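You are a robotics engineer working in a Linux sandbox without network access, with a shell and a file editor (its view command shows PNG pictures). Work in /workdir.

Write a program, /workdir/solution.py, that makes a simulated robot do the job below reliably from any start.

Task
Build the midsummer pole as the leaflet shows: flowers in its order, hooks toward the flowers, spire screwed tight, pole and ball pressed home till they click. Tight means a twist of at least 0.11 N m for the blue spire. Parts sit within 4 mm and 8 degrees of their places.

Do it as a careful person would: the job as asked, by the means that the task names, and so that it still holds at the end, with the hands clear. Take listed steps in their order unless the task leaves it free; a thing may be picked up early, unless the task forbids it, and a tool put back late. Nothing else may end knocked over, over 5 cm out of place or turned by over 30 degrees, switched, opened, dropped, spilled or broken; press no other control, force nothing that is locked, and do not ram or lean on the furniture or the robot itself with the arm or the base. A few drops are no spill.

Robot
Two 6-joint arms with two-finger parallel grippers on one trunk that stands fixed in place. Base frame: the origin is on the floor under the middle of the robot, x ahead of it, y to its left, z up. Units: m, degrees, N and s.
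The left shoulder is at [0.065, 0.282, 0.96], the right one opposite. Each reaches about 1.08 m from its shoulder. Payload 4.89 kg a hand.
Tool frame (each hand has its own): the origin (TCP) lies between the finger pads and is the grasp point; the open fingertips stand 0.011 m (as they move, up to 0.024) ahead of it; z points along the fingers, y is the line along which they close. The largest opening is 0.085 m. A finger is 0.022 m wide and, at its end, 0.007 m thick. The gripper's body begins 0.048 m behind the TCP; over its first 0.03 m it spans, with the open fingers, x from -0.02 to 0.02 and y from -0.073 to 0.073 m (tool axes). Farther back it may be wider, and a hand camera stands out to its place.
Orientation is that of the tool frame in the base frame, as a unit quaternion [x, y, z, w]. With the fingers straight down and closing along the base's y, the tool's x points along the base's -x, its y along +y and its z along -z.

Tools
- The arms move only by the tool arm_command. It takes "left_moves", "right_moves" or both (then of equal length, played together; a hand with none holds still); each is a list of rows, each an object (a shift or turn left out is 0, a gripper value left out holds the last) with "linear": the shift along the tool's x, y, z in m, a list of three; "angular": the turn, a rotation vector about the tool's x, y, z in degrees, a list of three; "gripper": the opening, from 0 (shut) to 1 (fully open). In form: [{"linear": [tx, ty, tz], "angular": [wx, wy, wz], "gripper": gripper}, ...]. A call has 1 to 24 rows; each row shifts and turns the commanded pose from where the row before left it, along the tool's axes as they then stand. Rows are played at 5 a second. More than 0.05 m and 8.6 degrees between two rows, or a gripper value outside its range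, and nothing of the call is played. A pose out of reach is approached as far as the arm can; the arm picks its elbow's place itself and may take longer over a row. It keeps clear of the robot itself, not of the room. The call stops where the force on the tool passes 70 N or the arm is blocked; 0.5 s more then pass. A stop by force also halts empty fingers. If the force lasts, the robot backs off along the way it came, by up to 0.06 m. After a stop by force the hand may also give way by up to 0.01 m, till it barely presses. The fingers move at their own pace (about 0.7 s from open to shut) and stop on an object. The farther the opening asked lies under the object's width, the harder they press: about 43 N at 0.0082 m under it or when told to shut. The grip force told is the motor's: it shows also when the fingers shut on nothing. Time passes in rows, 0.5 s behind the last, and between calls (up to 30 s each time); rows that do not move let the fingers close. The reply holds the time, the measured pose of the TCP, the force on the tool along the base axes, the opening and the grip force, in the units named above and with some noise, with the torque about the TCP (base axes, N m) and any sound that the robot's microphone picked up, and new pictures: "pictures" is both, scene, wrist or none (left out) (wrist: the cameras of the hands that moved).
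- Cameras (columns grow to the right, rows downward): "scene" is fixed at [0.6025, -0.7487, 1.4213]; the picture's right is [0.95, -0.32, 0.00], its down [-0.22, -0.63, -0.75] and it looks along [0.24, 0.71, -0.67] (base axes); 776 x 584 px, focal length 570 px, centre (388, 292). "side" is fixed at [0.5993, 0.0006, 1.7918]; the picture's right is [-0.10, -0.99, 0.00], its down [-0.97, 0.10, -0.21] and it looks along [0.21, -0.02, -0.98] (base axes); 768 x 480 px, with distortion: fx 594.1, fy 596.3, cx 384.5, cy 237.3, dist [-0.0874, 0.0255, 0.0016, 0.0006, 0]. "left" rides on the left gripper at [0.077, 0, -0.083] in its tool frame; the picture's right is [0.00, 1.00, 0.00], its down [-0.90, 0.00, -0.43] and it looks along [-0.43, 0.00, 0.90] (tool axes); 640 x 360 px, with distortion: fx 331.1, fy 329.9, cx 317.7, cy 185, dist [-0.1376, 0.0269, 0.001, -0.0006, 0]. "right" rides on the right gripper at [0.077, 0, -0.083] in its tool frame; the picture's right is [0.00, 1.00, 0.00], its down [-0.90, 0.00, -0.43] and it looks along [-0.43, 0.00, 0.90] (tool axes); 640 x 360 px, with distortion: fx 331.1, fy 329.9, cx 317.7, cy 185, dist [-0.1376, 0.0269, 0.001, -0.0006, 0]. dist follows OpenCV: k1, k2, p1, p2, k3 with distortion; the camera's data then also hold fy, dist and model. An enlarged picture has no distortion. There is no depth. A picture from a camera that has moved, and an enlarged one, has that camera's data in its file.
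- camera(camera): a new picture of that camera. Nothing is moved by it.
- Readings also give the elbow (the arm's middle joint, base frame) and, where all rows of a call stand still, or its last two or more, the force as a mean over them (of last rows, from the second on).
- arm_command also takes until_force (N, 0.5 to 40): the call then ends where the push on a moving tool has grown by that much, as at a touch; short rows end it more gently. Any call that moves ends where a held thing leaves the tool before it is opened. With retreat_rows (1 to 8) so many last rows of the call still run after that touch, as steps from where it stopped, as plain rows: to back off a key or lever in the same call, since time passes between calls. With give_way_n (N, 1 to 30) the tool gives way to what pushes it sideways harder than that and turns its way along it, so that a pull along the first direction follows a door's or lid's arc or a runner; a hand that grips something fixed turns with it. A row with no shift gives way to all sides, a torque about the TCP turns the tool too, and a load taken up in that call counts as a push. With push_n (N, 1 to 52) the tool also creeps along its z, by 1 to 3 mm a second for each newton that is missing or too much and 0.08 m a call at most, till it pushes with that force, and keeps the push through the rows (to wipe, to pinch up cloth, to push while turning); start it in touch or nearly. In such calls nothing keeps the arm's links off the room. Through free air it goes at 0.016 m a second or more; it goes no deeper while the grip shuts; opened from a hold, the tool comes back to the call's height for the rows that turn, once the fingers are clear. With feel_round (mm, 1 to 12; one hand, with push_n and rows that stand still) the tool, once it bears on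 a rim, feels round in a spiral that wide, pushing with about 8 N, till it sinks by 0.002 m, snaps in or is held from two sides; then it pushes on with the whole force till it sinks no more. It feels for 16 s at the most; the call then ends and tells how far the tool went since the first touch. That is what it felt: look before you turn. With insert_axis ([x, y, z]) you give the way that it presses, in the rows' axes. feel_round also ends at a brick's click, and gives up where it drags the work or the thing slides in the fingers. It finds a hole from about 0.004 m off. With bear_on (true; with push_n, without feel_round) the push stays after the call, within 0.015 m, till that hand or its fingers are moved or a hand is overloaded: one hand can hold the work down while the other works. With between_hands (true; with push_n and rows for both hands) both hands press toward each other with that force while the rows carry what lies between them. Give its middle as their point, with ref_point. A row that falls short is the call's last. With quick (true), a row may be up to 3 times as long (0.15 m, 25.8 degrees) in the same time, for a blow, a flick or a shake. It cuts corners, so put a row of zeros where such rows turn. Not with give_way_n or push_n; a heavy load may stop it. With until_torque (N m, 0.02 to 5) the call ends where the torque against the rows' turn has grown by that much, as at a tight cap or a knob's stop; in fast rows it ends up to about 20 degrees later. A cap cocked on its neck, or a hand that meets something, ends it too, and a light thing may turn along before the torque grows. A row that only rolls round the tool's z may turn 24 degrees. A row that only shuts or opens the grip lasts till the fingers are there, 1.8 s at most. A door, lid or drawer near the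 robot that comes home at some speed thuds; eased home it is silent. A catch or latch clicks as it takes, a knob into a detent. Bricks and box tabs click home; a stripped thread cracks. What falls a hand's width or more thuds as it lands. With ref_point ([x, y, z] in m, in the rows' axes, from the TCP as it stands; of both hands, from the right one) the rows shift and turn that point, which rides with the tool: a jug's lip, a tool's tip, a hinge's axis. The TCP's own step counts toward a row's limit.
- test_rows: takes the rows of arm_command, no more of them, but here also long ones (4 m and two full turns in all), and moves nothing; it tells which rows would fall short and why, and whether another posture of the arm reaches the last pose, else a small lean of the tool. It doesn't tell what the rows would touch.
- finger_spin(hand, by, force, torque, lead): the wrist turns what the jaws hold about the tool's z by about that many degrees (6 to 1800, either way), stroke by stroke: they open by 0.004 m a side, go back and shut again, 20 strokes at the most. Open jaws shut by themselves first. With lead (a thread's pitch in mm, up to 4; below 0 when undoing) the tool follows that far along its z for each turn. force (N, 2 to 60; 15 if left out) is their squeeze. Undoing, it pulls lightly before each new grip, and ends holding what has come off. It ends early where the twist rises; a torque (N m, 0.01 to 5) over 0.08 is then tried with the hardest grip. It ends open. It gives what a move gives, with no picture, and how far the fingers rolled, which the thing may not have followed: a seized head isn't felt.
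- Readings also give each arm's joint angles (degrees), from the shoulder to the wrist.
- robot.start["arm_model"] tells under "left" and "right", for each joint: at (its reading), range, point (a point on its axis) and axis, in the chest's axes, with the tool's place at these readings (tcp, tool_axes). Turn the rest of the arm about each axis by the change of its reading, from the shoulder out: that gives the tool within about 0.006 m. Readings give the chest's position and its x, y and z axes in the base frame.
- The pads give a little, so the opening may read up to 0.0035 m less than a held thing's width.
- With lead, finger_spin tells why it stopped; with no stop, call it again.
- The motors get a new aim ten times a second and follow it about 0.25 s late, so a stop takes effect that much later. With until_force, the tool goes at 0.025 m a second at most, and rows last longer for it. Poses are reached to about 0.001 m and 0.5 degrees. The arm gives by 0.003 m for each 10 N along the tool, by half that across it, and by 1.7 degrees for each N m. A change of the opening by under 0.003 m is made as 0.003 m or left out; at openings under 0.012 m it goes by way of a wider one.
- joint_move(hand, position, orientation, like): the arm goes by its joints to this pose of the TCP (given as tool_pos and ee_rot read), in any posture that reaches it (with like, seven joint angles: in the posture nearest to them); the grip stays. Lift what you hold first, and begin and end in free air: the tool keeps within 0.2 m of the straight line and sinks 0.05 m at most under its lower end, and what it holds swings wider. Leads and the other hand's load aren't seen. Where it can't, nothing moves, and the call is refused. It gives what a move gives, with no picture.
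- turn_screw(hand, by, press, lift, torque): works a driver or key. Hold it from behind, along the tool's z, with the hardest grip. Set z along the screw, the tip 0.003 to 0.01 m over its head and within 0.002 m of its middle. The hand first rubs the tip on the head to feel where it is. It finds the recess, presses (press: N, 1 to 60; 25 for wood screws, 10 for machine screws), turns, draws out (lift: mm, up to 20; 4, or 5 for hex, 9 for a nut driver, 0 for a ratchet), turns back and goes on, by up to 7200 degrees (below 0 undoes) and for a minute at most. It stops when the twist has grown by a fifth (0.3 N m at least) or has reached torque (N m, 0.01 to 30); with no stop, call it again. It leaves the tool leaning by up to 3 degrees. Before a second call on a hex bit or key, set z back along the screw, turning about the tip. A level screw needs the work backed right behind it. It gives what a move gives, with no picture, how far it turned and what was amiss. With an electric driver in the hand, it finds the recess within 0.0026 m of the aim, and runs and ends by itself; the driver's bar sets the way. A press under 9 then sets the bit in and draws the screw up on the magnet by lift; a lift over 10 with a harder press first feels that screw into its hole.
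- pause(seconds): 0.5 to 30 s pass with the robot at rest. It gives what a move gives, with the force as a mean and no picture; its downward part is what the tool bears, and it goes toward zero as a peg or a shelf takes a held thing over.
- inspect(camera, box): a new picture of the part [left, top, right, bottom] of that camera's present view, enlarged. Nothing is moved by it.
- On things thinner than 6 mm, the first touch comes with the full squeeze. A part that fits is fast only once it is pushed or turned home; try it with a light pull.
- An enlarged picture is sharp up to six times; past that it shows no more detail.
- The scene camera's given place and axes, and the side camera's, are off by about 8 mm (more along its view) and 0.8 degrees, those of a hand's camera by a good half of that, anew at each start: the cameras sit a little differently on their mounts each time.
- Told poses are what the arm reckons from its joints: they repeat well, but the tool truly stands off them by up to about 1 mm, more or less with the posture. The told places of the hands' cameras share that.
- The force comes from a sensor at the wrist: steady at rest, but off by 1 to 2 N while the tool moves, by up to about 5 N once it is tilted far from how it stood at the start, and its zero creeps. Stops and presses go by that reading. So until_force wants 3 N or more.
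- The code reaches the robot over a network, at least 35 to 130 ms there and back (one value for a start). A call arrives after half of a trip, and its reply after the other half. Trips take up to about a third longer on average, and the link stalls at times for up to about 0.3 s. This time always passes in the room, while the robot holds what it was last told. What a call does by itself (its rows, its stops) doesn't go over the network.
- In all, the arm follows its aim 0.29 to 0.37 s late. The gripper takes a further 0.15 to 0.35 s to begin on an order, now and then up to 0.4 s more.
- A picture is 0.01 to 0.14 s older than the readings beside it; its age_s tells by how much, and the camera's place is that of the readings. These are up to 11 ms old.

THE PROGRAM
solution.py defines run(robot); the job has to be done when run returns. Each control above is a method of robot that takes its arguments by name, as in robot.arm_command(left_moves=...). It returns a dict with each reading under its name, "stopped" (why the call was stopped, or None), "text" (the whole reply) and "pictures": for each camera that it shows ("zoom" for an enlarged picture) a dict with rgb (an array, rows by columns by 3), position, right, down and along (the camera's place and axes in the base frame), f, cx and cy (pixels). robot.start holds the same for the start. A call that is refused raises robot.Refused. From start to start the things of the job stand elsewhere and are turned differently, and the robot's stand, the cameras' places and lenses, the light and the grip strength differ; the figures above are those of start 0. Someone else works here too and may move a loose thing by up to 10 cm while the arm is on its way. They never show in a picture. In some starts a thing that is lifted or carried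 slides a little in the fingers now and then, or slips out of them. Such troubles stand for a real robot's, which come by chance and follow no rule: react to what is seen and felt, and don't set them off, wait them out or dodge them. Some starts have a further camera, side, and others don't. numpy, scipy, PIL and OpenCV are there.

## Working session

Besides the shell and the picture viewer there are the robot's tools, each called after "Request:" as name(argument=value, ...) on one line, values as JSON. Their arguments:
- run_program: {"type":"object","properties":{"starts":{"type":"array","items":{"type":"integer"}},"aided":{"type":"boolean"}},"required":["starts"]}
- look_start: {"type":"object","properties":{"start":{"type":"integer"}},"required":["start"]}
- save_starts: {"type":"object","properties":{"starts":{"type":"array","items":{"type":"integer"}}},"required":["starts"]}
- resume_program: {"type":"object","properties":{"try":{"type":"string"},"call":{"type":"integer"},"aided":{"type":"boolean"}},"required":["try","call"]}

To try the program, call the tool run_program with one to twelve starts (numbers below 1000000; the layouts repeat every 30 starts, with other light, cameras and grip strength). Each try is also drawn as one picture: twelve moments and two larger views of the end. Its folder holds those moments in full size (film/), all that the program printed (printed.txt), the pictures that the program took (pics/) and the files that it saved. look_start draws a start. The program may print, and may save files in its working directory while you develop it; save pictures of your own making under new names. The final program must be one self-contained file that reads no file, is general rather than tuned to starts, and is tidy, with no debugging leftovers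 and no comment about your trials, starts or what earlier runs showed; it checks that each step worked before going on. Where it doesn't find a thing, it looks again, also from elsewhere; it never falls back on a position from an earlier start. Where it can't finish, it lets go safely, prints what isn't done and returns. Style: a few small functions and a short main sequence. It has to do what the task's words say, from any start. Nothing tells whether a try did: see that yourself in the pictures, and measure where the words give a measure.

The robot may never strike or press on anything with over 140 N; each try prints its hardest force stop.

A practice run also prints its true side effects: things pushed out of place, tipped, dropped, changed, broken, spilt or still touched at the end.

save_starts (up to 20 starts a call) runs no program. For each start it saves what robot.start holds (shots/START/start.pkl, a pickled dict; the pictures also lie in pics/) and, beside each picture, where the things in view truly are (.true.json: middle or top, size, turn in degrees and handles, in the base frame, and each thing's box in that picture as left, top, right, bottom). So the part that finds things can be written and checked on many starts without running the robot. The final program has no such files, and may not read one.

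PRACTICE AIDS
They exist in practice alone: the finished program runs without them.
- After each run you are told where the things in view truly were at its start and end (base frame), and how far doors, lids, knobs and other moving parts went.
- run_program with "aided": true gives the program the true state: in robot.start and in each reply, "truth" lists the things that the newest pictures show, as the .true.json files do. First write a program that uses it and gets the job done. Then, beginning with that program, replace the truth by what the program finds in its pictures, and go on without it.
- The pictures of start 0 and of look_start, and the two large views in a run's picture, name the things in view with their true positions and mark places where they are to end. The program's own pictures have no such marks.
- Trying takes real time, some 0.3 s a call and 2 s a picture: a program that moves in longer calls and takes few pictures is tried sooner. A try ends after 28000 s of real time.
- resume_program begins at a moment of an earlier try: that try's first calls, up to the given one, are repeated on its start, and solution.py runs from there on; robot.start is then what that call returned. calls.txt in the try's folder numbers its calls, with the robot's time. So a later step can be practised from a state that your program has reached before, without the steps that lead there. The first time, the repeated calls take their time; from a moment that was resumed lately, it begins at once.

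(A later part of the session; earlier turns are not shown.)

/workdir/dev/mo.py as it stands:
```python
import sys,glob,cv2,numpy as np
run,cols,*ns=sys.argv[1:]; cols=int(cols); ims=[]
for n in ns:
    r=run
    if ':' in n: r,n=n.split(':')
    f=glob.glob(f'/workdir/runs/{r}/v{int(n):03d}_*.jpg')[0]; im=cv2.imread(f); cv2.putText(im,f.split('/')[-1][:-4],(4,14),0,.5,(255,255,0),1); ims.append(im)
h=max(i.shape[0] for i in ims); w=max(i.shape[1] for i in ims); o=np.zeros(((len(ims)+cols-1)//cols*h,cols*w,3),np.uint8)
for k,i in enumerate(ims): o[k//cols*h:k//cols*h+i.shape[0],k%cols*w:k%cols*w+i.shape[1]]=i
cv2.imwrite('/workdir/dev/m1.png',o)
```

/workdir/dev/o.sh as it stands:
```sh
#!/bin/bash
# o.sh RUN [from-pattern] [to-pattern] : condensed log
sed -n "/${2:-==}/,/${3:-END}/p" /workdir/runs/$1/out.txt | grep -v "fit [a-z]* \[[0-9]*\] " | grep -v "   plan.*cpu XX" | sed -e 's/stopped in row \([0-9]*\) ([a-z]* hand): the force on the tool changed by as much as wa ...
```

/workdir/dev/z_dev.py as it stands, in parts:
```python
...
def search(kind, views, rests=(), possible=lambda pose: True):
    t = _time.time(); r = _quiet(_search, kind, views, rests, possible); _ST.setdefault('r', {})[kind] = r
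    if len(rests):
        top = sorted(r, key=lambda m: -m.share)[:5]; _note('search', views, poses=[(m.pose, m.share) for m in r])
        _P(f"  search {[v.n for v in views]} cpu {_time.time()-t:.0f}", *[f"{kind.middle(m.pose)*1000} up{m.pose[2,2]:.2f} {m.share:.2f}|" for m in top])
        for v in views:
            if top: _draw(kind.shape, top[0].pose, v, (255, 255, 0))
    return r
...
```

```bash
cd /workdir; for s in 0 1 2 4 5 9 11; do echo start $s; grep " screw<mount n=2" runs/027_start$s/out.txt | tail -4 | sed -e 's/stopped in row/STOP/' | cut -c1-150; grep -B0 -A0 "rest \[[0-9]*, [0-9]*\]" runs/027_start$s/out.txt | tail -4; done; dev/o.sh 027_start9 "== spire" "== ball" | grep -n "screw" | tail -12 | cut -c1-170
```

```text
start 0
  358 t=788.2 r screw<mount n=23 p=[ 913.6  -48.9 1010.2] F=[ 0.5 -0.5  0.9] Tz=0.16 o=27.6
  362 t=801.9 r screw<mount n=23 p=[ 914.3  -49.3 1010.5] F=[ 0.2 -0.9  1.2] Tz=0.14 o=27.6
  366 t=818.5 r screw<mount n=23 p=[ 913.5  -49.2 1010.4] F=[ 2.  -1.7  2.1] Tz=-0.02 o=27.6 STOP 23 (right hand): the torque grew by the amount asked
  370 t=828.1 r screw<mount n=23 p=[ 916.2  -56.9 1011.4] F=[ 1.4 -2.1  0.8] Tz=-0.17 o=27.9 STOP 8 (right hand): the torque grew by the amount asked
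    rest [375, 378] [-0.8 -0.2 -0. ] [ 0.   0.  -0.3] 0.75 [211 200]
--
    rest [381, 384] [ 0.2  0.  -0. ] [-0.  0.  0.] 0.45 [168 172]
    rest [381, 384] [-1.2 -0.7 -0. ] [-0.   0.  -1.4] 0.68 [180 187]
start 1
  333 t=742.7 r screw<mount n=23 p=[ 883.4  -49.3 1010.9] F=[1.9 0.  0.8] Tz=0.05 o=27.6
  337 t=756.3 r screw<mount n=23 p=[ 882.8  -48.4 1011.2] F=[ 1.1 -1.7  0.6] Tz=0.09 o=27.6
  341 t=771.8 r screw<mount n=23 p=[ 882.5  -48.6 1011. ] F=[1.7 0.5 1.1] Tz=0.09 o=28.1
  345 t=781.0 r screw<mount n=23 p=[ 886.4  -56.4 1010.7] F=[ 1.4 -0.2 -2.3] Tz=-0.11 o=27.1 STOP 5 (right hand): the torque grew by the amount asked
    rest [350, 353] [-0.1 -0.7 -0. ] [ 0.  -0.   0.5] 0.82 [209 232]
--
    rest [356, 359] [ 0.4  0.1 -0. ] [ 0. -0. -0.] 0.48 [176 183]
    rest [356, 359] [-1.3 -0.7 -0. ] [ 0.   0.  -0.4] 0.73 [186 210]
start 2
  355 t=785.2 r screw<mount n=23 p=[ 875.1  -57.  1010.3] F=[ 1.4 -0.6 -3.2] Tz=0.08 o=27.9
  359 t=797.4 r screw<mount n=23 p=[ 875.7  -56.5 1010.9] F=[ 1.  -2.8 -0.9] Tz=0.04 o=26.7
  363 t=808.9 r screw<mount n=23 p=[ 875.3  -60.8 1010.5] F=[-0.8 -0.7 -1. ] Tz=-0.13 o=27.9 STOP 15 (right hand): the torque grew by the amount asked
  367 t=819.1 r screw<mount n=23 p=[ 875.7  -62.8 1010.8] F=[-0.5 -0.2 -1.2] Tz=-0.17 o=26.7 STOP 13 (right hand): the torque grew by the amount asked
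    rest [372, 375] [-0.3 -0.6 -0. ] [ 0.   0.  -0.5] 0.75 [196 204]
--
    rest [378, 381] [ 0.1 -0.1 -0. ] [-0.  0. -0.] 0.43 [161 165]
    rest [378, 381] [-0.6  0.4 -0. ] [ 0.   0.  -1.5] 0.72 [185 200]
start 4
  402 t=893.4 r screw<mount n=23 p=[ 870.6  -46.3 1011.3] F=[2.9 1.  1.9] Tz=-0.06 o=28.1
  406 t=905.1 r screw<mount n=23 p=[ 870.1  -45.9 1011.1] F=[2.8 2.6 0.8] Tz=0.0 o=27.7
  410 t=918.3 r screw<mount n=23 p=[ 870.   -46.9 1010.9] F=[2.7 3.6 2.1] Tz=0.16 o=28.1
  414 t=927.8 r screw<mount n=23 p=[ 871.1  -55.2 1010. ] F=[0.5 0.6 1.5] Tz=-0.17 o=27.4 STOP 8 (right hand): the torque grew by the amount asked
    rest [419, 422] [-0.9 -0.3 -0. ] [ 0.   0.  -0.3] 0.80 [222 213]
--
    rest [425, 428] [ 0.1 -0.1 -0. ] [ 0. -0. -0.] 0.44 [168 162]
    rest [425, 428] [-1.5 -0.  -0. ] [ 0.  0. -1.] 0.73 [188 206]
start 5
  358 t=763.9 r screw<mount n=23 p=[ 903.8  -53.1 1011.1] F=[ 2.7 -1.8  1.2] Tz=0.05 o=27.7
  362 t=776.3 r screw<mount n=23 p=[ 903.8  -53.  1010.6] F=[ 0.8 -1.4  1.1] Tz=0.09 o=28.1
  366 t=787.5 r screw<mount n=23 p=[ 904.   -58.1 1011. ] F=[ 0.4 -0.1 -0.4] Tz=-0.14 o=27.7 STOP 15 (right hand): the torque grew by the amount asked
  370 t=796.4 r screw<mount n=23 p=[ 905.7  -60.2 1011. ] F=[-0.2  0.5 -0.1] Tz=-0.17 o=27.7 STOP 9 (right hand): the torque grew by the amount asked
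    rest [375, 378] [-0.1  0.2 -0. ] [ 0.  -0.  -0.2] 0.74 [198 205]
--
    rest [381, 384] [ 0.5 -0.2 -0. ] [-0. -0.  0.] 0.42 [169 151]
    rest [381, 384] [-2.2  0.8 -0. ] [-0.   0.   0.7] 0.73 [179 207]
start 9
  330 t=731.3 r screw<mount n=23 p=[ 868.8  -52.7 1011. ] F=[-1.  -1.8  3.7] Tz=0.21 o=28.1
  334 t=744.9 r screw<mount n=23 p=[ 868.7  -52.9 1010.7] F=[-1.2 -2.8  3.2] Tz=0.17 o=26.9 STOP 23 (right hand): the torque grew by the amount asked
  338 t=757.1 r screw<mount n=23 p=[ 868.2  -56.2 1011. ] F=[-0.6 -1.9  2.9] Tz=-0.01 o=27.3 STOP 17 (right hand): the torque grew by the amount asked
  342 t=765.4 r screw<mount n=23 p=[ 870.9  -60.4 1010.8] F=[ 2.8 -0.9  1.1] Tz=-0.03 o=26.9 STOP 7 (right hand): the torque grew by the amount asked
    rest [347, 350] [-1.5 -3.1 -0. ] [ 0.   0.  -0.9] 0.12 [36 54]
    rest [347, 350] [-1.6  0.4 -0. ] [ -0.    0.  -15.3] 0.77 [209 196]
start 11
  271 t=545.9 r screw<mount n=23 p=[ 858.9  -48.6 1008.7] F=[ 0.3  0.  -4.7] Tz=0.05 o=27.5
  275 t=554.9 r screw<mount n=23 p=[ 861.3  -56.7 1013.1] F=[ 3.7 -1.4 -1.3] Tz=0.05 o=27.5 STOP 3 (right hand): the torque grew by the amount asked
--
    rest [533, 534] [ 6.1 -7.   0. ] [-0.  -0.  -4.8] 0.08 [ 5 18]
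--
    rest [539, 540] [ 4.4 -6.5  0. ] [ 0.  -0.  -3.8] 0.07 [ 8 12]
79: 331 t=732.7 r set_fingers<screw n=1 p=[ 868.8 -52.8 1010.9] F=[-1.2 -1.8 3.2] Tz=0.19 o=36.7
80: 332 t=736.7 r screw<mount n=16 p=[ 871.6 -60.7 1010.9] F=[ 2.2 -1.1 0.6] Tz=0.18 o=36.7
81: 333 t=738.1 r set_fingers<screw n=1 p=[ 871.9 -60.9 1010.9] F=[ 3.3 -1.9 1.4] Tz=0.13 o=26.9
82: 334 t=744.9 r screw<mount n=23 p=[ 868.7 -52.9 1010.7] F=[-1.2 -2.8 3.2] Tz=0.17 o=26.9 STOP23: the torque grew by the amount asked
83: 335 t=746.3 r set_fingers<screw n=1 p=[ 868.7 -52.9 1010.8] F=[-1.3 -2. 3.2] Tz=0.21 o=37.4
84: 336 t=750.1 r screw<mount n=15 p=[ 871.7 -60.7 1010.7] F=[ 2.4 -1.1 1. ] Tz=0.19 o=37.4
85: 337 t=751.6 r set_fingers<screw n=1 p=[ 871.8 -60.9 1010.7] F=[ 3.2 -1.9 0.9] Tz=0.17 o=28.1
86: 338 t=757.1 r screw<mount n=23 p=[ 868.2 -56.2 1011. ] F=[-0.6 -1.9 2.9] Tz=-0.01 o=27.3 STOP17: the torque grew by the amount asked
87: 339 t=758.5 r set_fingers<screw n=1 p=[ 868.2 -56.4 1011. ] F=[-0.1 -1.6 2.7] Tz=0.14 o=36.7
88: 340 t=761.3 r screw<mount n=10 p=[ 871.9 -61.1 1011. ] F=[ 2.2 -0.9 0.9] Tz=0.18 o=36.7
89: 341 t=762.6 r set_fingers<screw n=1 p=[ 871.8 -61. 1011. ] F=[ 2.1 -0.6 1.2] Tz=0.17 o=27.3
90: 342 t=765.4 r screw<mount n=23 p=[ 870.9 -60.4 1010.8] F=[ 2.8 -0.9 1.1] Tz=-0.03 o=26.9 STOP7: the torque grew by the amount asked
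```

```bash
cd /workdir; python dev/mo.py 027_start9 2 347 350 353
```

```text
(no output)
```

View /workdir/dev/m1.png

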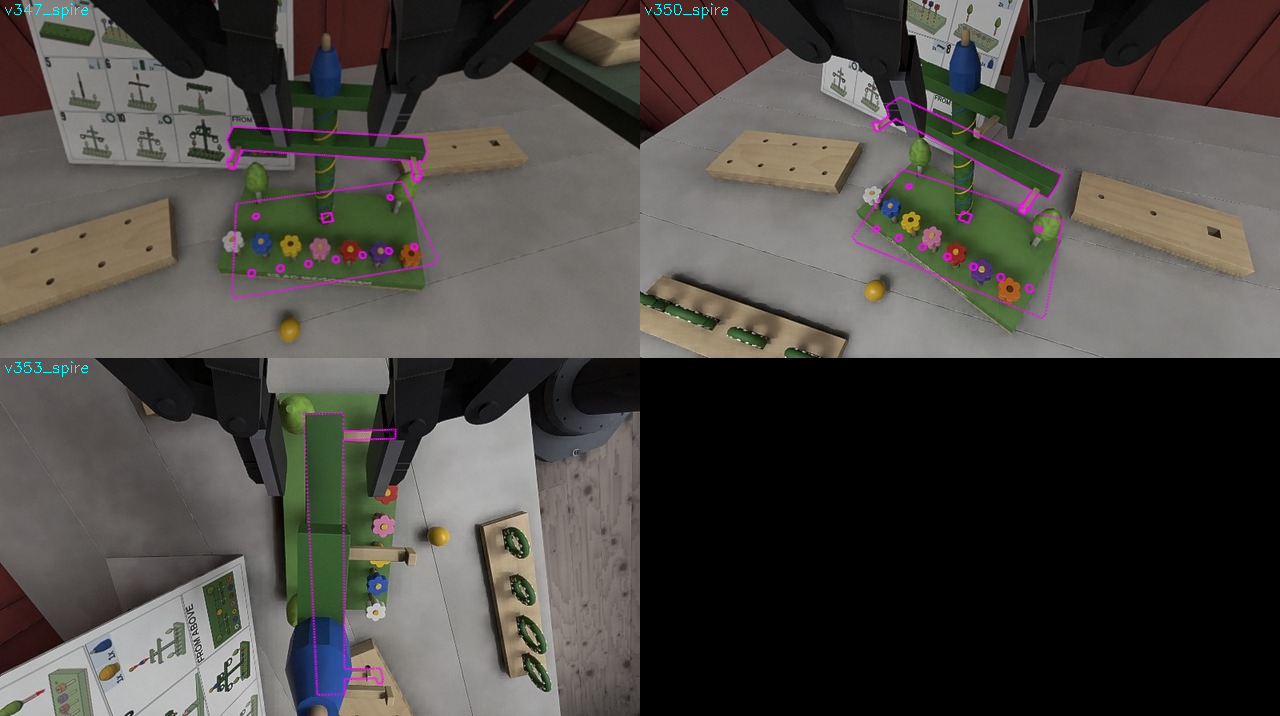

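```bash
cd /workdir; dev/o.sh 027_start11 "== short bar" "== ball" | cut -c1-190 | head -62
```

```text
== short bar after call 235 t=465.5
 plan right c6 w22/36 84/45^ > 85/45^ cpu 0.0
 236 t=471.5 r travel<approach n=24 p=[ 940.7 -378.6 844.1] F=[ 1.5 0.1 -3.3] Tz=0.11 o=36.4
 237 t=473.1 r travel<approach n=4 p=[ 944.7 -389.9 807. ] F=[ 1.6 -0.1 -2.7] Tz=0.13 o=36.4
 rest [238] [-0.6 2.9 -0. ] [-0. -0. -0.1] 0.86 [208]
 plan right c6 w22/36 83/45^ > 85/45^ cpu 0.0
 239 t=474.6 r grasp<fetch n=3 p=[ 946.3 -387.6 808.3] F=[ 1.3 -0.5 -3.7] Tz=0.09 o=36.4
 240 t=478.0 r grasp<fetch n=4 p=[ 951.8 -345. 764.7] F=[ 2.1 -0.4 -3. ] Tz=0.16 o=36.4
 241 t=479.4 r set_fingers<grasp n=1 p=[ 951.8 -345.1 765.5] F=[ 1.7 -0.2 -1.1] Tz=0.13 o=22.0
 242 t=480.9 r withdraw<fetch n=4 p=[ 951.5 -345.1 809.8] F=[ 2.2 -0.1 -3.8] Tz=0.16 o=22.0
 243 t=486.5 r travel<align n=23 p=[ 825.7 -77.9 1039.3] F=[ 1.9 -0.6 -3.6] Tz=0.16 o=22.0
 244 t=489.6 l travel<watch n=12 p=[ 690.9 32.7 1124.1] F=[-0.9 1.2 2. ] Tz=-0.08 o=36.0
 reg [245, 246] [-0.6 1.2 0. ] [-0. 0. 0.] 0.61 [ 87 168] drift [0.5 0.5]
 measure vs seat [-36.5 1.5 46.4] [0.3 0.9 0.8] | vs guess [-0.8 0.3 0.3] [0.2 1. 0.4] held 0.72 [181 125]
 247 t=492.6 r lower<mount n=4 p=[ 861.4 -79.7 1021.8] F=[ 1.7 0. -3.9] Tz=0.13 o=22.0
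 248 t=497.0 r lower<mount n=18 p=[861.6 -78.9 993.1] F=[0.7 0.7 0.5] Tz=0.18 o=22.0
 249 t=498.8 r set_fingers<let_go n=1 p=[861.6 -79. 993.1] F=[ 1.8 -0.5 -3.3] Tz=0.15 o=32.0
 250 t=500.3 r let_go<mount n=4 p=[ 856.7 -122. 1033.4] F=[ 1.5 0.1 -4. ] Tz=0.11 o=32.0
 reg [251, 252] [0.4 0.2 0. ] [-0. 0. 0.] 0.48 [ 45 184] drift [0.5 0.4]
 measure vs seat [0. 0.1 0.2] [-0.2 0.6 0.1] | vs guess [0. 0.1 0.2] [-0.2 0.6 0.1] free 0.75 [178 167]
== spire after call 252 t=500.3
 plan right c4 w27/41 15/33 > 55/33 cpu 0.1
 253 t=504.2 l travel<approach n=13 p=[ 580.2 359.8 1060.3] F=[-0.5 -0.4 0.8] Tz=0.02 o=36.0
 254 t=509.9 r travel<approach n=24 p=[ 667.7 -148.4 868.6] F=[1.7 0.1 0.4] Tz=0.01 o=40.9
 255 t=511.7 r travel<approach n=5 p=[ 656.9 -149.8 820.4] F=[ 1.6 0.7 -0.1] Tz=-0.03 o=40.9
 rest [256] [-0.9 -0.2 0. ] [0. 0. 0.] 0.72 [72]
 plan right c4 w27/41 15/33 > 55/33 cpu 0.1
 257 t=513.3 r grasp<fetch n=3 p=[ 656.1 -151.6 818.9] F=[ 1.2 0.3 -0.4] Tz=-0.02 o=40.9
 258 t=516.7 r grasp<fetch n=4 p=[ 687.9 -141.9 768.2] F=[ 1.4 0.1 -0.1] Tz=0.0 o=40.9
 259 t=518.3 r set_fingers<grasp n=1 p=[ 687.9 -142. 768.3] F=[1.4 0.3 0.2] Tz=-0.01 o=27.5
 260 t=519.8 r withdraw<fetch n=4 p=[ 687.8 -141.9 813.2] F=[ 1.1 0.1 -1.1] Tz=-0.02 o=27.5
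 261 t=524.3 r travel<align n=18 p=[ 859.4 -53.7 1045.5] F=[ 1.6 -0.1 -1.8] Tz=0.08 o=27.5
 262 t=527.5 l travel<watch n=12 p=[ 729.2 89. 1124.2] F=[-1.8 1.4 1.9] Tz=0.0 o=36.0
 reg [263, 264] [ 0.9 -2. -0. ] [-0. 0. 0.] 0.79 [138 241] drift [0.6 0.6]
 measure vs seat [-0.5 0.2 34.7] [-1.4 0.7 -0.1] | vs guess [ 1. -2.1 -0. ] [-1.2 0.9 0. ] held 0.58 [60 49]
 265 t=529.6 r lower<mount n=3 p=[ 859.9 -54.7 1025.2] F=[ 1.6 0. -1.5] Tz=0.08 o=27.5
 266 t=532.8 r lower<mount n=12 p=[ 859.4 -54.7 1012.8] F=[-0.7 -1.3 3.8] Tz=0.07 o=27.5
 267 t=536.0 l travel<screw n=12 p=[ 579.5 359.5 1059.9] F=[-0.9 0.1 1.3] Tz=0.0 o=36.0
 268 t=537.8 r set_fingers<screw n=1 p=[ 859.3 -54.7 1012.7] F=[ 1.7 -0.2 -1.3] Tz=0.09 o=36.7
 269 t=539.1 r screw<mount n=3 p=[ 861.3 -56.6 1007.4] F=[ 1.4 0.1 -1.6] Tz=0.05 o=36.7
 270 t=540.5 r set_fingers<screw n=1 p=[ 860.8 -55.7 1008.3] F=[-0.3 1.8 -0.5] Tz=0.1 o=27.5
 271 t=545.9 r screw<mount n=23 p=[ 858.9 -48.6 1008.7] F=[ 0.3 0. -4.7] Tz=0.05 o=27.5
 272 t=548.2 r set_fingers<screw n=1 p=[ 859.9 -49.5 1008.1] F=[0.8 0.5 0.9] Tz=-0.06 o=36.7
 273 t=552.2 r screw<mount n=16 p=[ 860. -55.8 1012.9] F=[ 3.2 -1.6 -1.7] Tz=0.01 o=37.3
 274 t=553.7 r set_fingers<screw n=1 p=[ 860.2 -56.3 1013.2] F=[ 3.5 -1.6 -1.1] Tz=0.03 o=27.5
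 275 t=554.9 r screw<mount n=23 p=[ 861.3 -56.7 1013.1] F=[ 3.7 -1.4 -1.3] Tz=0.05 o=27.5 STOP3: the torque grew by the amount asked
 276 t=556.0 r set_fingers<let_go n=1 p=[ 861.1 -56.5 1013.1] F=[ 2.4 -0.1 -2. ] Tz=0.11 o=36.7
 277 t=557.8 r let_go<mount n=4 p=[ 841.8 -82.4 1063.7] F=[ 1.9 0.2 -1.4] Tz=0.06 o=36.7
 278 t=561.4 r travel<look n=14 p=[ 580.7 -361.6 1059.3] F=[ 1.2 0.5 -0.4] Tz=-0.04 o=36.7
 279 t=565.2 l travel<look n=15 p=[ 744.3 -16.4 1054.6] F=[-1.1 0.3 0.7] Tz=-0.01 o=36.0
 281 t=569.1 l travel<look n=15 p=[ 579.2 360. 1059.9] F=[-0.6 -0.2 0.9] Tz=0.0 o=36.0
 282 t=572.3 r travel<look n=12 p=[ 743.3 -80.7 1056.9] F=[ 0.6 -0.7 0.2] Tz=0.02 o=36.7
 rest [280, 283] [ 0.2 -1.3 -0. ] [-0. 0. -2.2] 0.09 [37 28]
 rest [280, 283] [-2.8 3.9 -0. ] [ 0. -0. -6.2] 0.16 [40 49]
 plan right c11 w22/36 79/55^ > 85/55^ cpu 0.1
 284 t=578.9 r travel<approach n=24 p=[ 801.9 -139.2 1059.7] F=[ 2.4 0. -3.4] Tz=0.24 o=36.7
 285 t=580.7 r travel<approach n=5 p=[ 843.7 -142.4 965.7] F=[ 1.7 -0.3 -3.6] Tz=0.18 o=36.7
 rest [286] [ 1.8 -2.2 0. ] [0. 0. 1.] 0.08 [22]
 find long bar
 287 t=583.0 l travel<look n=7 p=[ 733.9 336.5 1047.6] F=[-0.9 0.3 0.5] Tz=0.0 o=36.0
 289 t=586.1 l travel<look n=11 p=[ 819.3 231.5 1042.6] F=[-0.9 -0.2 0.6] Tz=-0.01 o=36.0
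 291 t=588.2 l travel<look n=6 p=[ 721.8 161.3 1079.7] F=[ 0.1 0.7 -0.5] Tz=0.02 o=36.0
```

View /workdir/runs/027_start11/film.png

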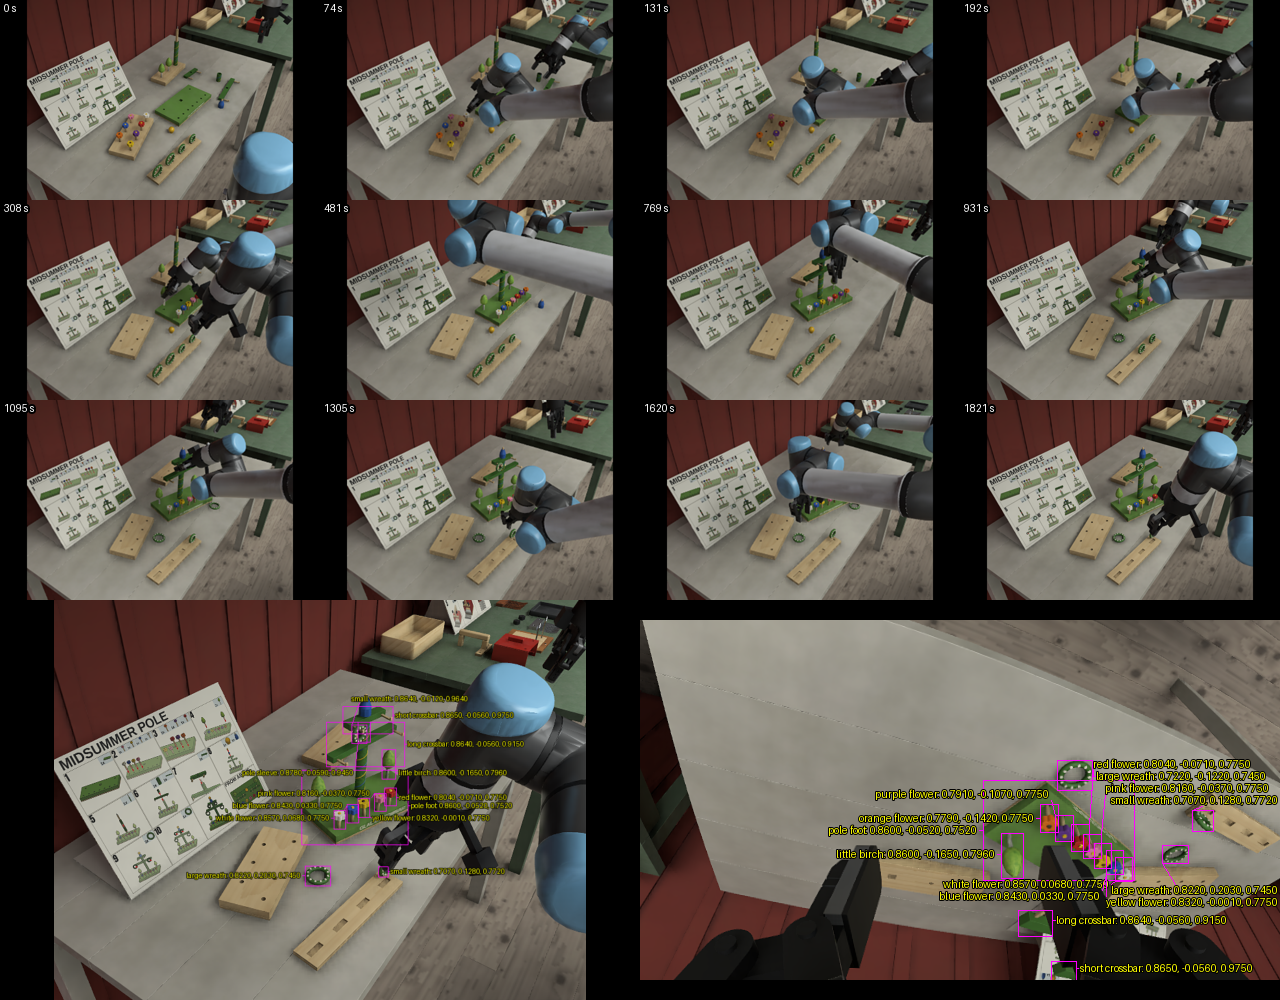

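```bash
cd /workdir; python dev/mo.py 027_start11 2 263 264 280 283; sed -n 262,280p runs/027_start11/calls.txt | cut -c1-250; ls runs/027_start11 | grep -v "^v\|^state"
```

```text
262 527.5 s arm_command
263 527.6 s inspect
264 527.7 s inspect
265 529.6 s arm_command
266 532.8 s arm_command
267 536.0 s arm_command
268 537.8 s arm_command
269 539.1 s arm_command
270 540.5 s arm_command
271 545.9 s arm_command
272 548.2 s arm_command
273 552.2 s arm_command
274 553.7 s arm_command
275 554.9 s arm_command
276 556.0 s arm_command
277 557.8 s arm_command
278 561.4 s arm_command
279 565.2 s arm_command
280 565.3 s inspect
calls.txt
film
film.png
out.txt
pics
printed.txt
rec.pkl
solution.py
start.pkl
```

View /workdir/dev/m1.png

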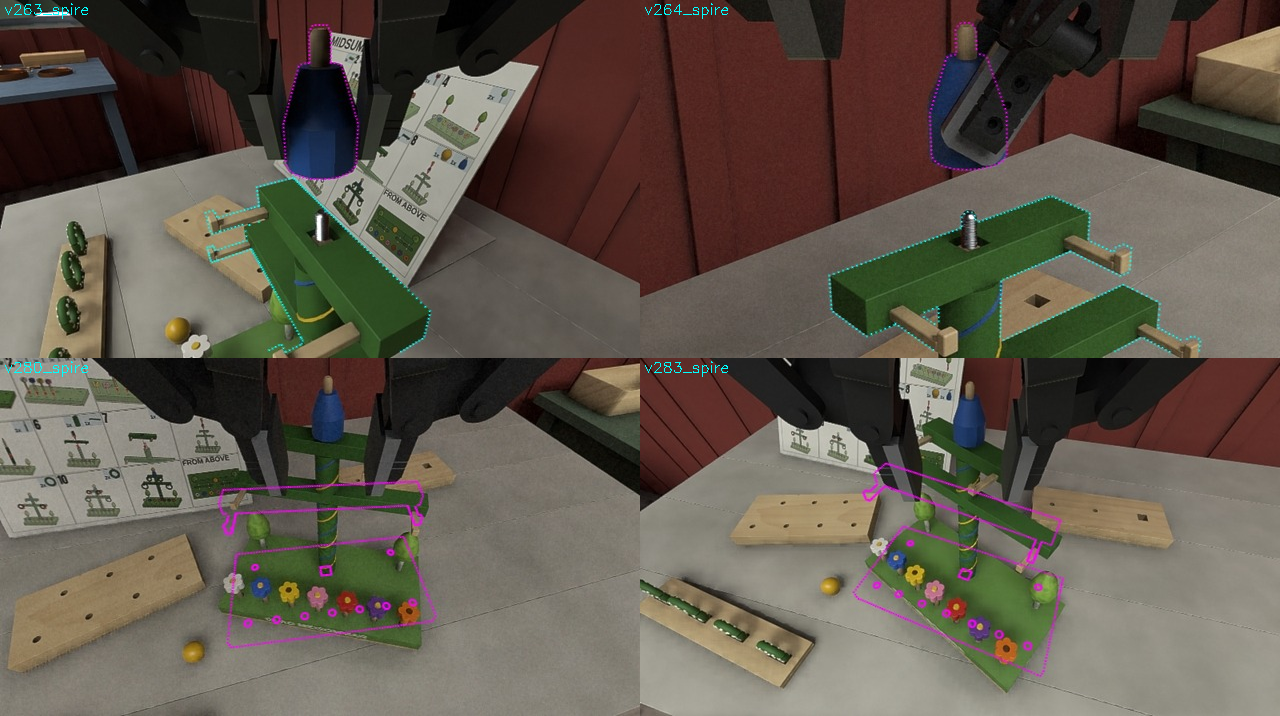

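```bash
cd /workdir; python - <<'E'
import glob,re
for d in sorted(glob.glob('runs/02[67]_start*'),key=lambda d:(d[:8],int(d.split('start')[1]))):
    L=[l for l in open(d+'/out.txt') if re.search(r' (screw<|set_fingers<screw)',l)]
    if not L: continue
    z=[float(re.search(r'p=\[(.*?)\]',l)[1].split()[2]) for l in L]
    print(d[5:],L[0].split()[2],' '.join('%.1f'%(x-1010.8) for x in z[:9]),'| rest min %.1f max %.1f'%(min(z[9:] or [0])-1010.8,max(z[9:] or [0])-1010.8), len(L)//4)
E
dev/o.sh 026_start10 "== spire" "== ball" | grep "screw" | (head -8; echo; tail -14) | cut -c1-160
```

```text
026_start3 r 2.2 -0.4 -0.3 -0.2 -0.1 0.4 0.2 0.1 -0.2 | rest min -0.7 max 0.6 17
026_start6 r 1.6 -0.3 -0.2 -0.4 -0.5 0.8 0.8 0.6 0.6 | rest min -1.1 max 0.7 17
026_start7 r 2.7 0.0 0.1 -0.3 -0.4 0.7 0.7 0.3 -0.6 | rest min -1.3 max 1.0 17
026_start8 r 2.9 0.1 0.2 0.1 0.1 -0.5 -0.4 -0.4 -0.5 | rest min -0.7 max 0.9 17
026_start10 r 2.8 0.3 0.4 0.7 0.6 -1.2 -0.5 -0.7 -0.7 | rest min -2.4 max 1.3 17
026_start12 r 1.2 0.9 0.9 0.8 -0.4 -0.2 0.0 -0.3 -0.3 | rest min -1.2 max 1.2 17
026_start13 r 2.6 0.0 0.1 0.3 -0.1 -0.1 0.0 0.2 0.0 | rest min -0.9 max 0.7 17
026_start14 r 2.3 0.3 -0.5 -0.4 0.3 -0.3 -0.2 -0.7 0.1 | rest min -1.5 max 1.5 17
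026_start15 r 3.5 -0.3 -0.2 -0.7 0.1 -0.2 -0.1 -0.7 0.3 | rest min -1.4 max 0.7 17
026_start16 r 2.4 -0.5 -0.5 -0.8 0.6 -0.8 -0.6 0.1 0.4 | rest min -1.7 max 1.1 17
026_start17 r 3.1 -0.6 -0.5 0.1 -0.4 0.0 0.5 0.1 0.1 | rest min -0.5 max 0.7 21
026_start19 r 2.3 -0.3 -0.3 -0.1 -0.1 0.2 0.3 0.0 -0.1 | rest min -1.2 max 0.9 17
027_start0 r 2.5 0.2 0.4 0.2 -0.8 0.3 0.6 0.1 0.3 | rest min -1.2 max 1.1 17
027_start1 r 1.6 0.9 -0.1 0.1 0.1 -0.1 0.2 0.4 0.1 | rest min -0.6 max 0.3 4
027_start2 r 2.3 0.1 0.2 0.0 -0.4 -0.6 -0.5 -0.2 0.7 | rest min -1.2 max 1.1 17
027_start4 r 2.1 0.8 0.9 0.6 0.6 -0.9 -0.8 -0.7 -0.3 | rest min -1.5 max 1.0 17
027_start5 r 3.9 0.3 0.4 -0.1 -0.4 -0.8 -0.7 -0.5 0.5 | rest min -0.8 max 1.1 17
027_start9 r 2.6 -3.3 -3.1 -2.1 -2.3 1.7 2.3 1.7 1.7 | rest min -1.0 max 1.0 18
027_start11 r 1.9 -3.4 -2.5 -2.1 -2.7 2.1 2.4 2.3 | rest min -1010.8 max -1010.8 2
 265 t=523.3 l travel<screw n=14 p=[ 580.5 360. 1059.7] F=[ 0.8 -0.3 -0.1] Tz=-0.03 o=36.4
 266 t=524.5 r set_fingers<screw n=1 p=[ 900.6 -79.2 1013.6] F=[-0.7 -0.9 1. ] Tz=-0.05 o=36.8
 267 t=526.2 r screw<mount n=5 p=[ 900. -80.5 1011.1] F=[-0.7 -0.5 0.8] Tz=-0.03 o=36.8
 268 t=527.8 r set_fingers<screw n=1 p=[ 899.3 -79.6 1011.2] F=[-2.3 1.1 0.6] Tz=0.05 o=27.6
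 269 t=531.6 r screw<mount n=16 p=[ 897.1 -72.1 1011.5] F=[2.2 2.5 0.2] Tz=0.13 o=27.6
 270 t=533.8 r set_fingers<screw n=1 p=[ 897.9 -72. 1011.4] F=[-1. -0.6 -1.7] Tz=0.07 o=36.8
 271 t=537.5 r screw<mount n=15 p=[ 898. -81.6 1009.6] F=[ 0.2 -1.5 0. ] Tz=-0.05 o=36.8
 272 t=539.0 r set_fingers<screw n=1 p=[ 898.6 -82.8 1010.3] F=[ 1.2 -3.2 1.3] Tz=-0.1 o=27.2

 320 t=668.2 r set_fingers<screw n=1 p=[ 900. -80.9 1011.7] F=[ 1.4 -3.6 2.5] Tz=-0.1 o=27.2
 321 t=672.1 r screw<mount n=16 p=[ 895.7 -71. 1011.8] F=[ 2.4 -0.1 2.7] Tz=0.12 o=27.2
 322 t=674.2 r set_fingers<screw n=1 p=[ 896. -71.1 1011.7] F=[-0.3 -0.4 -1. ] Tz=0.03 o=36.8
 323 t=677.9 r screw<mount n=15 p=[ 899.7 -81.5 1009.1] F=[ 1.4 -3. 0.7] Tz=-0.06 o=37.2
 324 t=679.2 r set_fingers<screw n=1 p=[ 899.8 -81.8 1010.2] F=[ 2.1 -4.1 1.9] Tz=-0.05 o=27.9
 325 t=684.3 r screw<mount n=16 p=[ 895.3 -70. 1010. ] F=[ 2.3 1.3 -0.1] Tz=0.07 o=27.9
 326 t=685.6 r set_fingers<screw n=1 p=[ 894.9 -71.5 1009.7] F=[-0.2 -0.5 -1.3] Tz=0.05 o=36.8
 327 t=689.3 r screw<mount n=15 p=[ 900.1 -80.2 1010.9] F=[ 0.1 -1.9 0.9] Tz=-0.01 o=37.2
 328 t=690.8 r set_fingers<screw n=1 p=[ 900.9 -81.6 1011.9] F=[ 2.2 -3.4 1.6] Tz=-0.04 o=27.6
 329 t=695.0 r screw<mount n=16 p=[ 895.1 -69.9 1011.7] F=[3. 0.3 1.9] Tz=0.12 o=27.6
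 330 t=697.2 r set_fingers<screw n=1 p=[ 895.6 -70. 1011.6] F=[-0.4 -0.9 -1.3] Tz=0.06 o=36.8
 331 t=700.9 r screw<mount n=15 p=[ 899.5 -80.9 1009. ] F=[ 0.6 -1.6 0.6] Tz=-0.05 o=37.2
 332 t=702.2 r set_fingers<screw n=1 p=[ 899.4 -82.2 1009.7] F=[ 1.6 -4.3 1.7] Tz=-0.11 o=27.9
 333 t=703.8 r screw<mount n=16 p=[ 897.3 -79.4 1008.4] F=[ 0.2 -1.2 -0.1] Tz=-0.04 o=27.9 STOP5: the torque grew by the amount asked
```

```bash
cd /workdir; dev/o.sh 027_start11 "== large left" "END" | grep -v "travel<look\|stock\|travel<watch\|travel<approach" | cut -c1-175 | awk 'NR<45 || /==|small right|search|found|plan/' | head -110
```

```text
== large left wreath after call 396 t=821.5
 plan left c13 w50.6/57.6 -6/40 > -11/40 cpu 0.1
 rest [398] [-0.3 0.8 0. ] [0. 0. 0.5] 0.86 [223]
 plan left c13 w50.6/57.6 -6/40 > -11/40 cpu 0.1
 399 t=827.5 l grasp<fetch n=3 p=[665.9 294.9 828.4] F=[-0.1 -0.1 2. ] Tz=-0.01 o=58.0
 400 t=830.8 l grasp<fetch n=4 p=[703.9 290.8 782.7] F=[-0.3 0. 2.6] Tz=-0.01 o=58.0
 401 t=832.9 l set_fingers<grasp n=1 p=[703.9 290.8 782.7] F=[-0.5 -0.4 2.6] Tz=0.02 o=50.4
 402 t=834.5 l withdraw<fetch n=4 p=[703.9 290.6 827.2] F=[-0.6 0.3 1.3] Tz=-0.05 o=50.4
 403 t=836.6 l fetch<mount n=6 p=[742.6 208.1 898.6] F=[-0.5 0.3 1.9] Tz=-0.05 o=50.4
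 INJECTED DROP at [742.6 208.1 898.6]
 404 t=838.0 l set_fingers<fetch n=1 p=[742.7 208. 898.7] F=[-0.2 0.3 1.9] Tz=-0.05 o=62.5 heard: thud
 405 t=839.8 l set_fingers<fetch n=1 p=[742.7 208. 898.7] F=[-0.3 0.3 1.9] Tz=-0.05 o=0.0
 406 t=842.8 l travel<align n=11 p=[814.1 58. 927.3] F=[-0.4 0.4 2.2] Tz=-0.05 o=0.0
! mishap: the large left wreath is not in the hand
 407 t=844.5 l set_fingers<let_go n=1 p=[814.1 58. 927.3] F=[-0.4 0.3 2.2] Tz=-0.04 o=58.0
 408 t=846.1 l let_go n=4 p=[776.4 65.9 974.2] F=[-0.4 -0.2 1.7] Tz=0.0 o=58.0
 find large left wreath
 search [410, 412, 414, 416, 418, 420] cpu 13 [720.7 360.6 771.3] up1.00 0.77| [720.7 360.6 771.3] up1.00 0.77| [821.9 200.2 743.9] up-0.02 0.50| [821.9 200.2 743.9] up0.02 0.
 search [422, 424, 426] cpu 1 [721.2 360.8 771.3] up1.00 0.66| [721.2 360.8 771.3] up1.00 0.66| [700.7 370. 771.3] up1.00 0.08| [746.1 348.1 771.3] up1.00 0.07|
 found large left wreath [721.2 360.8 771.3] axis [0.0, -0.0, 1.0]
 plan left c2 w50.6/64.6 -6/40 > -11/40 cpu 0.0
 rest [428] [-0.7 0.5 0. ] [0. 0. 0.3] 0.87 [225]
 plan left c2 w50.6/64.6 -6/40 > -11/40 cpu 0.0
 429 t=896.2 l grasp<fetch n=3 p=[672.8 366.5 828.1] F=[ 0.2 -0.4 2.3] Tz=0.02 o=64.8
 430 t=899.6 l grasp<fetch n=4 p=[711.4 362.1 782.1] F=[-0.3 -0.2 2.9] Tz=0.0 o=64.8
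 431 t=901.6 l set_fingers<grasp n=1 p=[711.4 362.2 782.1] F=[-0.3 -0.4 2.5] Tz=0.01 o=51.7
 432 t=903.2 l withdraw<fetch n=4 p=[711.7 362. 827. ] F=[-0.3 -0.5 2. ] Tz=0.02 o=51.7
 433 t=908.0 l travel<align n=20 p=[813.1 57. 927. ] F=[0. 0.2 2.8] Tz=-0.03 o=51.7
 reg [435, 436] [-0. 6.5 0. ] [-0. -0. -1.1] 0.22 [42 29] drift [1.4 0.2]
 rest [437, 438] [2.7 1.8 0. ] [ 0. 0. -0.8] 0.07 [33 6]
! mishap: the long bar is not where it was
 439 t=915.4 l withdraw n=4 p=[813.2 56.9 971.6] F=[-0.3 -0.3 1.6] Tz=0.0 o=51.7
 440 t=917.0 l travel<align n=4 p=[814. 57.7 927.7] F=[-0.5 -0.2 2.5] Tz=0.02 o=51.7
 reg [441, 442] [0.1 7.6 0. ] [-0. -0. -0.9] 0.22 [44 27] drift [1.5 0.2]
 rest [443, 444] [ 2.8 1.6 -0. ] [ 0. 0. -1.1] 0.07 [32 5]
! mishap: the long bar is not where it was
 445 t=919.5 l withdraw n=4 p=[814.2 57.8 972.9] F=[-0.4 0.1 1.8] Tz=-0.03 o=51.7
 446 t=922.7 l travel<align n=12 p=[813.6 57.8 927. ] F=[-1.2 -0.4 2. ] Tz=0.03 o=51.7
 reg [447, 448] [0. 6.8 0. ] [-0. -0. -1.1] 0.21 [40 28] drift [1.6 0.2]
 rest [449, 450] [ 2. 2.5 -0. ] [ 0. -0. -0.8] 0.06 [28 4]
! mishap: the long bar is not where it was
 451 t=925.0 l withdraw n=4 p=[813.8 57.8 972.4] F=[0. 0.1 1.6] Tz=-0.04 o=51.7
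 452 t=928.2 l travel<align n=12 p=[813.8 57.9 927.6] F=[-0.7 0.4 2.4] Tz=-0.04 o=51.1
 reg [453, 454] [0. 6.7 0. ] [ 0. -0. -1.1] 0.22 [41 29] drift [1.4 0.1]
== large right wreath after call 460 t=933.6
 search [462, 464, 466, 468, 470, 472] cpu 14 [770.9 57.4 744.5] up0.03 0.56| [770.9 57.4 744.5] up-0.03 0.56| [770.9 57.5 744.7] up0.00 0.55| [770.9 57.5 744.7] up-0.00 0.55|
 search [474, 476, 478] cpu 2 [770.6 57.7 745.5] up0.02 0.69| [770.6 57.7 745.5] up-0.02 0.69| [770.6 57.7 745.5] up0.02 0.69| [770.6 57.7 745.5] up-0.02 0.69| [748.6 50. 771.
 found large right wreath [770.6 57.7 745.5] axis [1.0, 0.02, 0.02]
 plan right c44 w50.6/64.6 -4/11 > -9/80^ cpu 2.5
 plan right c37 w50.6/64.6 -7/11 > -9/80^ cpu 2.5
== small left wreath after call 520 t=1043.1
 plan left c9 w40.8/54.8 -4/52 > -5/52 cpu 0.1
 plan left c8 w40.8/54.8 -3/52 > -5/52 cpu 0.1
== small right wreath after call 557 t=1098.2
 plan left c11 w40.8/54.8 -5/40 > -16/40 cpu 0.1
 plan left c9 w40.8/54.8 -6/52 > -16/52 cpu 0.1
! mishap: the small right wreath is not in the hand
 find small right wreath
 search [572, 574, 576, 578, 580, 582] cpu 11 [707.7 124.7 766.4] up1.00 0.68| [707.7 124.7 766.4] up1.00 0.68| [709.3 151.7 766.4] up1.00 0.40| [1086.6 190.3 766.4] up1.00 0.
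 search [584, 586, 588] cpu 1 [709.7 124.7 766.4] up1.00 0.38| [709.7 124.7 766.4] up1.00 0.38| [722.7 107.1 745.4] up-0.47 0.15| [722.7 107.1 745.4] up0.47 0.15| [722.7 107.1
 search [590, 592, 594] cpu 2 [1084.5 188.3 766.4] up1.00 0.21| [1084.5 188.3 766.4] up1.00 0.21| [1107.8 198.2 745.4] up-0.01 0.21| [1107.8 198.2 745.4] up0.01 0.21| [1107.8 
 search [596, 598, 600] cpu 2 [ 716.9 -124.5 748. ] up0.28 0.29| [ 716.9 -124.5 748. ] up-0.28 0.29| [ 716.9 -124.5 748. ] up0.28 0.29| [ 716.9 -124.5 748. ] up-0.28 0.29| [ 7
 search [603, 605, 607, 609, 611, 613] cpu 11 [708.4 126.6 766.4] up1.00 0.38| [1098.6 54.9 766.4] up1.00 0.37| [1102.3 -552.3 743.7] up-0.05 0.33| [1102.3 -552.3 743.7] up0.0
 search [615, 617, 619] cpu 1 [709.8 124.6 766.4] up1.00 0.40| [709.8 124.6 766.4] up1.00 0.39| [717.6 126.2 750. ] up-0.66 0.28| [717.6 126.2 750. ] up0.66 0.28| [717.6 126.2
 search [621, 623, 625] cpu 1 [1109.2 54.2 766.4] up1.00 0.30| [1109.2 54.2 766.4] up1.00 0.30| [1080.4 75.3 766.4] up1.00 0.15|
 search [627, 629, 631] cpu 1 [1125. -550. 766.4] up1.00 0.00|
! mishap: the small right wreath is not found
 find small right wreath
 search [633, 635, 637, 639, 641, 643] cpu 11 [707.8 124.6 766.4] up1.00 0.70| [707.8 124.5 766.4] up1.00 0.70| [709.7 157. 766.4] up1.00 0.33| [ 725.3 -120.5 746.9] up-0.04 0
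 search [645, 647, 649] cpu 1 [709.8 124.8 766.4] up1.00 0.39| [709.8 124.8 766.4] up1.00 0.39| [722.4 107.5 746.1] up-0.46 0.15| [722.4 107.5 746.1] up0.46 0.15| [722.4 107.5
 search [651, 653, 655] cpu 1 [709.8 124.3 766.4] up1.00 0.39| [709.8 124.3 766.4] up1.00 0.39|
 search [657, 659, 662] cpu 2 [ 716.9 -124.5 747.9] up0.28 0.29| [ 716.9 -124.5 747.9] up-0.28 0.29| [ 716.9 -124.5 747.9] up0.28 0.29| [ 716.9 -124.5 747.9] up-0.28 0.29| [ 7
 search [665, 667, 669, 671, 673, 675] cpu 11 [708.5 126.6 766.4] up1.00 0.40| [1098.9 53.8 766.4] up1.00 0.36| [1114.7 130.7 766.4] up1.00 0.32| [1114.6 95.2 745.6] up-0.24 0
 search [677, 679, 681] cpu 1 [709.8 124.7 766.4] up1.00 0.40| [709.8 124.7 766.4] up1.00 0.40| [717.4 125.7 750.2] up-0.65 0.30| [717.4 125.7 750.2] up0.65 0.30| [723.8 106.2
 search [683, 685, 687] cpu 1 [1109.2 54.4 766.4] up1.00 0.30| [1109.2 54.4 766.4] up1.00 0.30|
 search [689, 691, 693] cpu 1 [1140.9 129. 745.6] up0.09 0.19| [1140.9 129. 745.6] up-0.09 0.19| [1084.6 119. 766.4] up1.00 0.18| [1082.7 123.2 766.4] up1.00 0.14| [1081.7 156
! mishap: the small right wreath is not found
 find small right wreath
 search [695, 697, 699, 701, 703, 705] cpu 12 [707.5 124.5 766.4] up1.00 0.69| [707.5 124.4 766.4] up1.00 0.69| [709.3 153.1 766.4] up1.00 0.37| [1085.4 191.2 766.4] up1.00 0.
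 search [707, 709, 711] cpu 1 [709.8 124.8 766.4] up1.00 0.41| [709.8 124.8 766.4] up1.00 0.41| [722.4 107.5 745.8] up-0.46 0.14| [722.4 107.5 745.8] up0.46 0.14| [722.4 107.5
 found small right wreath [709.8 124.8 766.4] axis [0.0, -0.0, 1.0]
 plan left c8 w40.8/54.8 -7/52 > -16/52 cpu 0.1
 plan left c8 w40.8/54.8 -17/52 > -16/52 cpu 0.1
 plan left c8 w40.8/54.8 -17/52 > -16/52 cpu 0.1
 plan left c8 w40.8/54.8 -33/52 > -16/52 cpu 0.1
 plan left c8 w40.8/54.8 -33/52 > -16/52 cpu 0.1
 plan left c9 w40.8/54.8 -59/52 > -16/52 cpu 0.2
 plan left c9 w40.8/54.8 -59/52 > -16/52 cpu 0.2
 plan left c13 w40.8/54.8 67/40 > -16/40 cpu 0.2
 plan left c13 w40.8/54.8 67/40 > -16/40 cpu 0.2
 find small right wreath
 search [725, 727, 729, 731, 733, 735] cpu 12 [707.7 124.7 766.4] up1.00 0.66| [707.7 124.7 766.4] up1.00 0.66| [708.7 143.7 766.4] up1.00 0.42| [1120. 102. 783.8] up-0.50 0.3
 search [737, 739, 741] cpu 1 [709.8 125.1 766.4] up1.00 0.39| [709.8 125.1 766.4] up1.00 0.39| [722.4 107.5 746.4] up-0.45 0.14| [722.4 107.5 746.4] up0.45 0.14| [722.4 107.5
 search [743, 745, 747] cpu 2 [1084.2 188.2 766.4] up1.00 0.21| [1084.2 188.2 766.4] up1.00 0.21| [1110.3 202.7 745.3] up0.08 0.21| [1110.3 202.7 745.3] up-0.08 0.21| [1110.3 
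 search [749, 751, 753] cpu 1 [855.2 78.2 751.6] up0.11 0.12| [855.2 78.2 751.6] up-0.11 0.12| [834.8 54.8 765.9] up-0.06 0.11| [834.8 54.8 765.9] up0.06 0.11| [834.8 54.8 765
 search [755, 757, 759, 761, 763, 765] cpu 12 [708.4 126.4 766.4] up1.00 0.39| [1100.5 -552.1 745.2] up-0.10 0.30| [1100.5 -552.1 745.2] up0.10 0.30| [823.6 197. 744.6] up0.22
 search [767, 769, 771] cpu 1 [709.8 124.7 766.4] up1.00 0.39| [709.8 124.7 766.4] up1.00 0.39|
 search [773, 775, 777] cpu 1 [1125. -553. 766.4] up1.00 0.00|
 search [779, 781, 783] cpu 2 [816.4 201.9 748.9] up0.38 0.28| [816.4 201.9 748.9] up-0.38 0.28| [816.4 201.9 748.9] up0.38 0.28| [816.4 201.9 748.9] up-0.38 0.28| [812.3 192.
! mishap: the small right wreath is not found
 find small right wreath
 search [785, 787, 789, 791, 793, 795] cpu 12 [707.6 124.7 766.4] up1.00 0.68| [707.6 124.7 766.4] up1.00 0.68| [709.3 152. 766.4] up1.00 0.37| [1086. 190.9 766.4] up1.00 0.29
 search [797, 799, 801] cpu 1 [709.8 125.1 766.4] up1.00 0.40| [709.8 125.1 766.4] up1.00 0.40| [722. 108. 746.5] up-0.47 0.16| [722. 108. 746.5] up0.47 0.16| [722. 108. 746.5
 found small right wreath [709.8 125.1 766.4] axis [0.0, -0.0, 1.0]
 plan left c8 w40.8/54.8 -8/52 > -16/52 cpu 0.1
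 plan left c8 w40.8/54.8 -23/52 > -16/52 cpu 0.1
 plan left c8 w40.8/54.8 -23/52 > -16/52 cpu 0.1
 plan left c8 w40.8/54.8 -41/52 > -16/52 cpu 0.2
 plan left c8 w40.8/54.8 -41/52 > -16/52 cpu 0.2
 plan left c12 w40.8/54.8 -69/40 > -16/40 cpu 0.3
```

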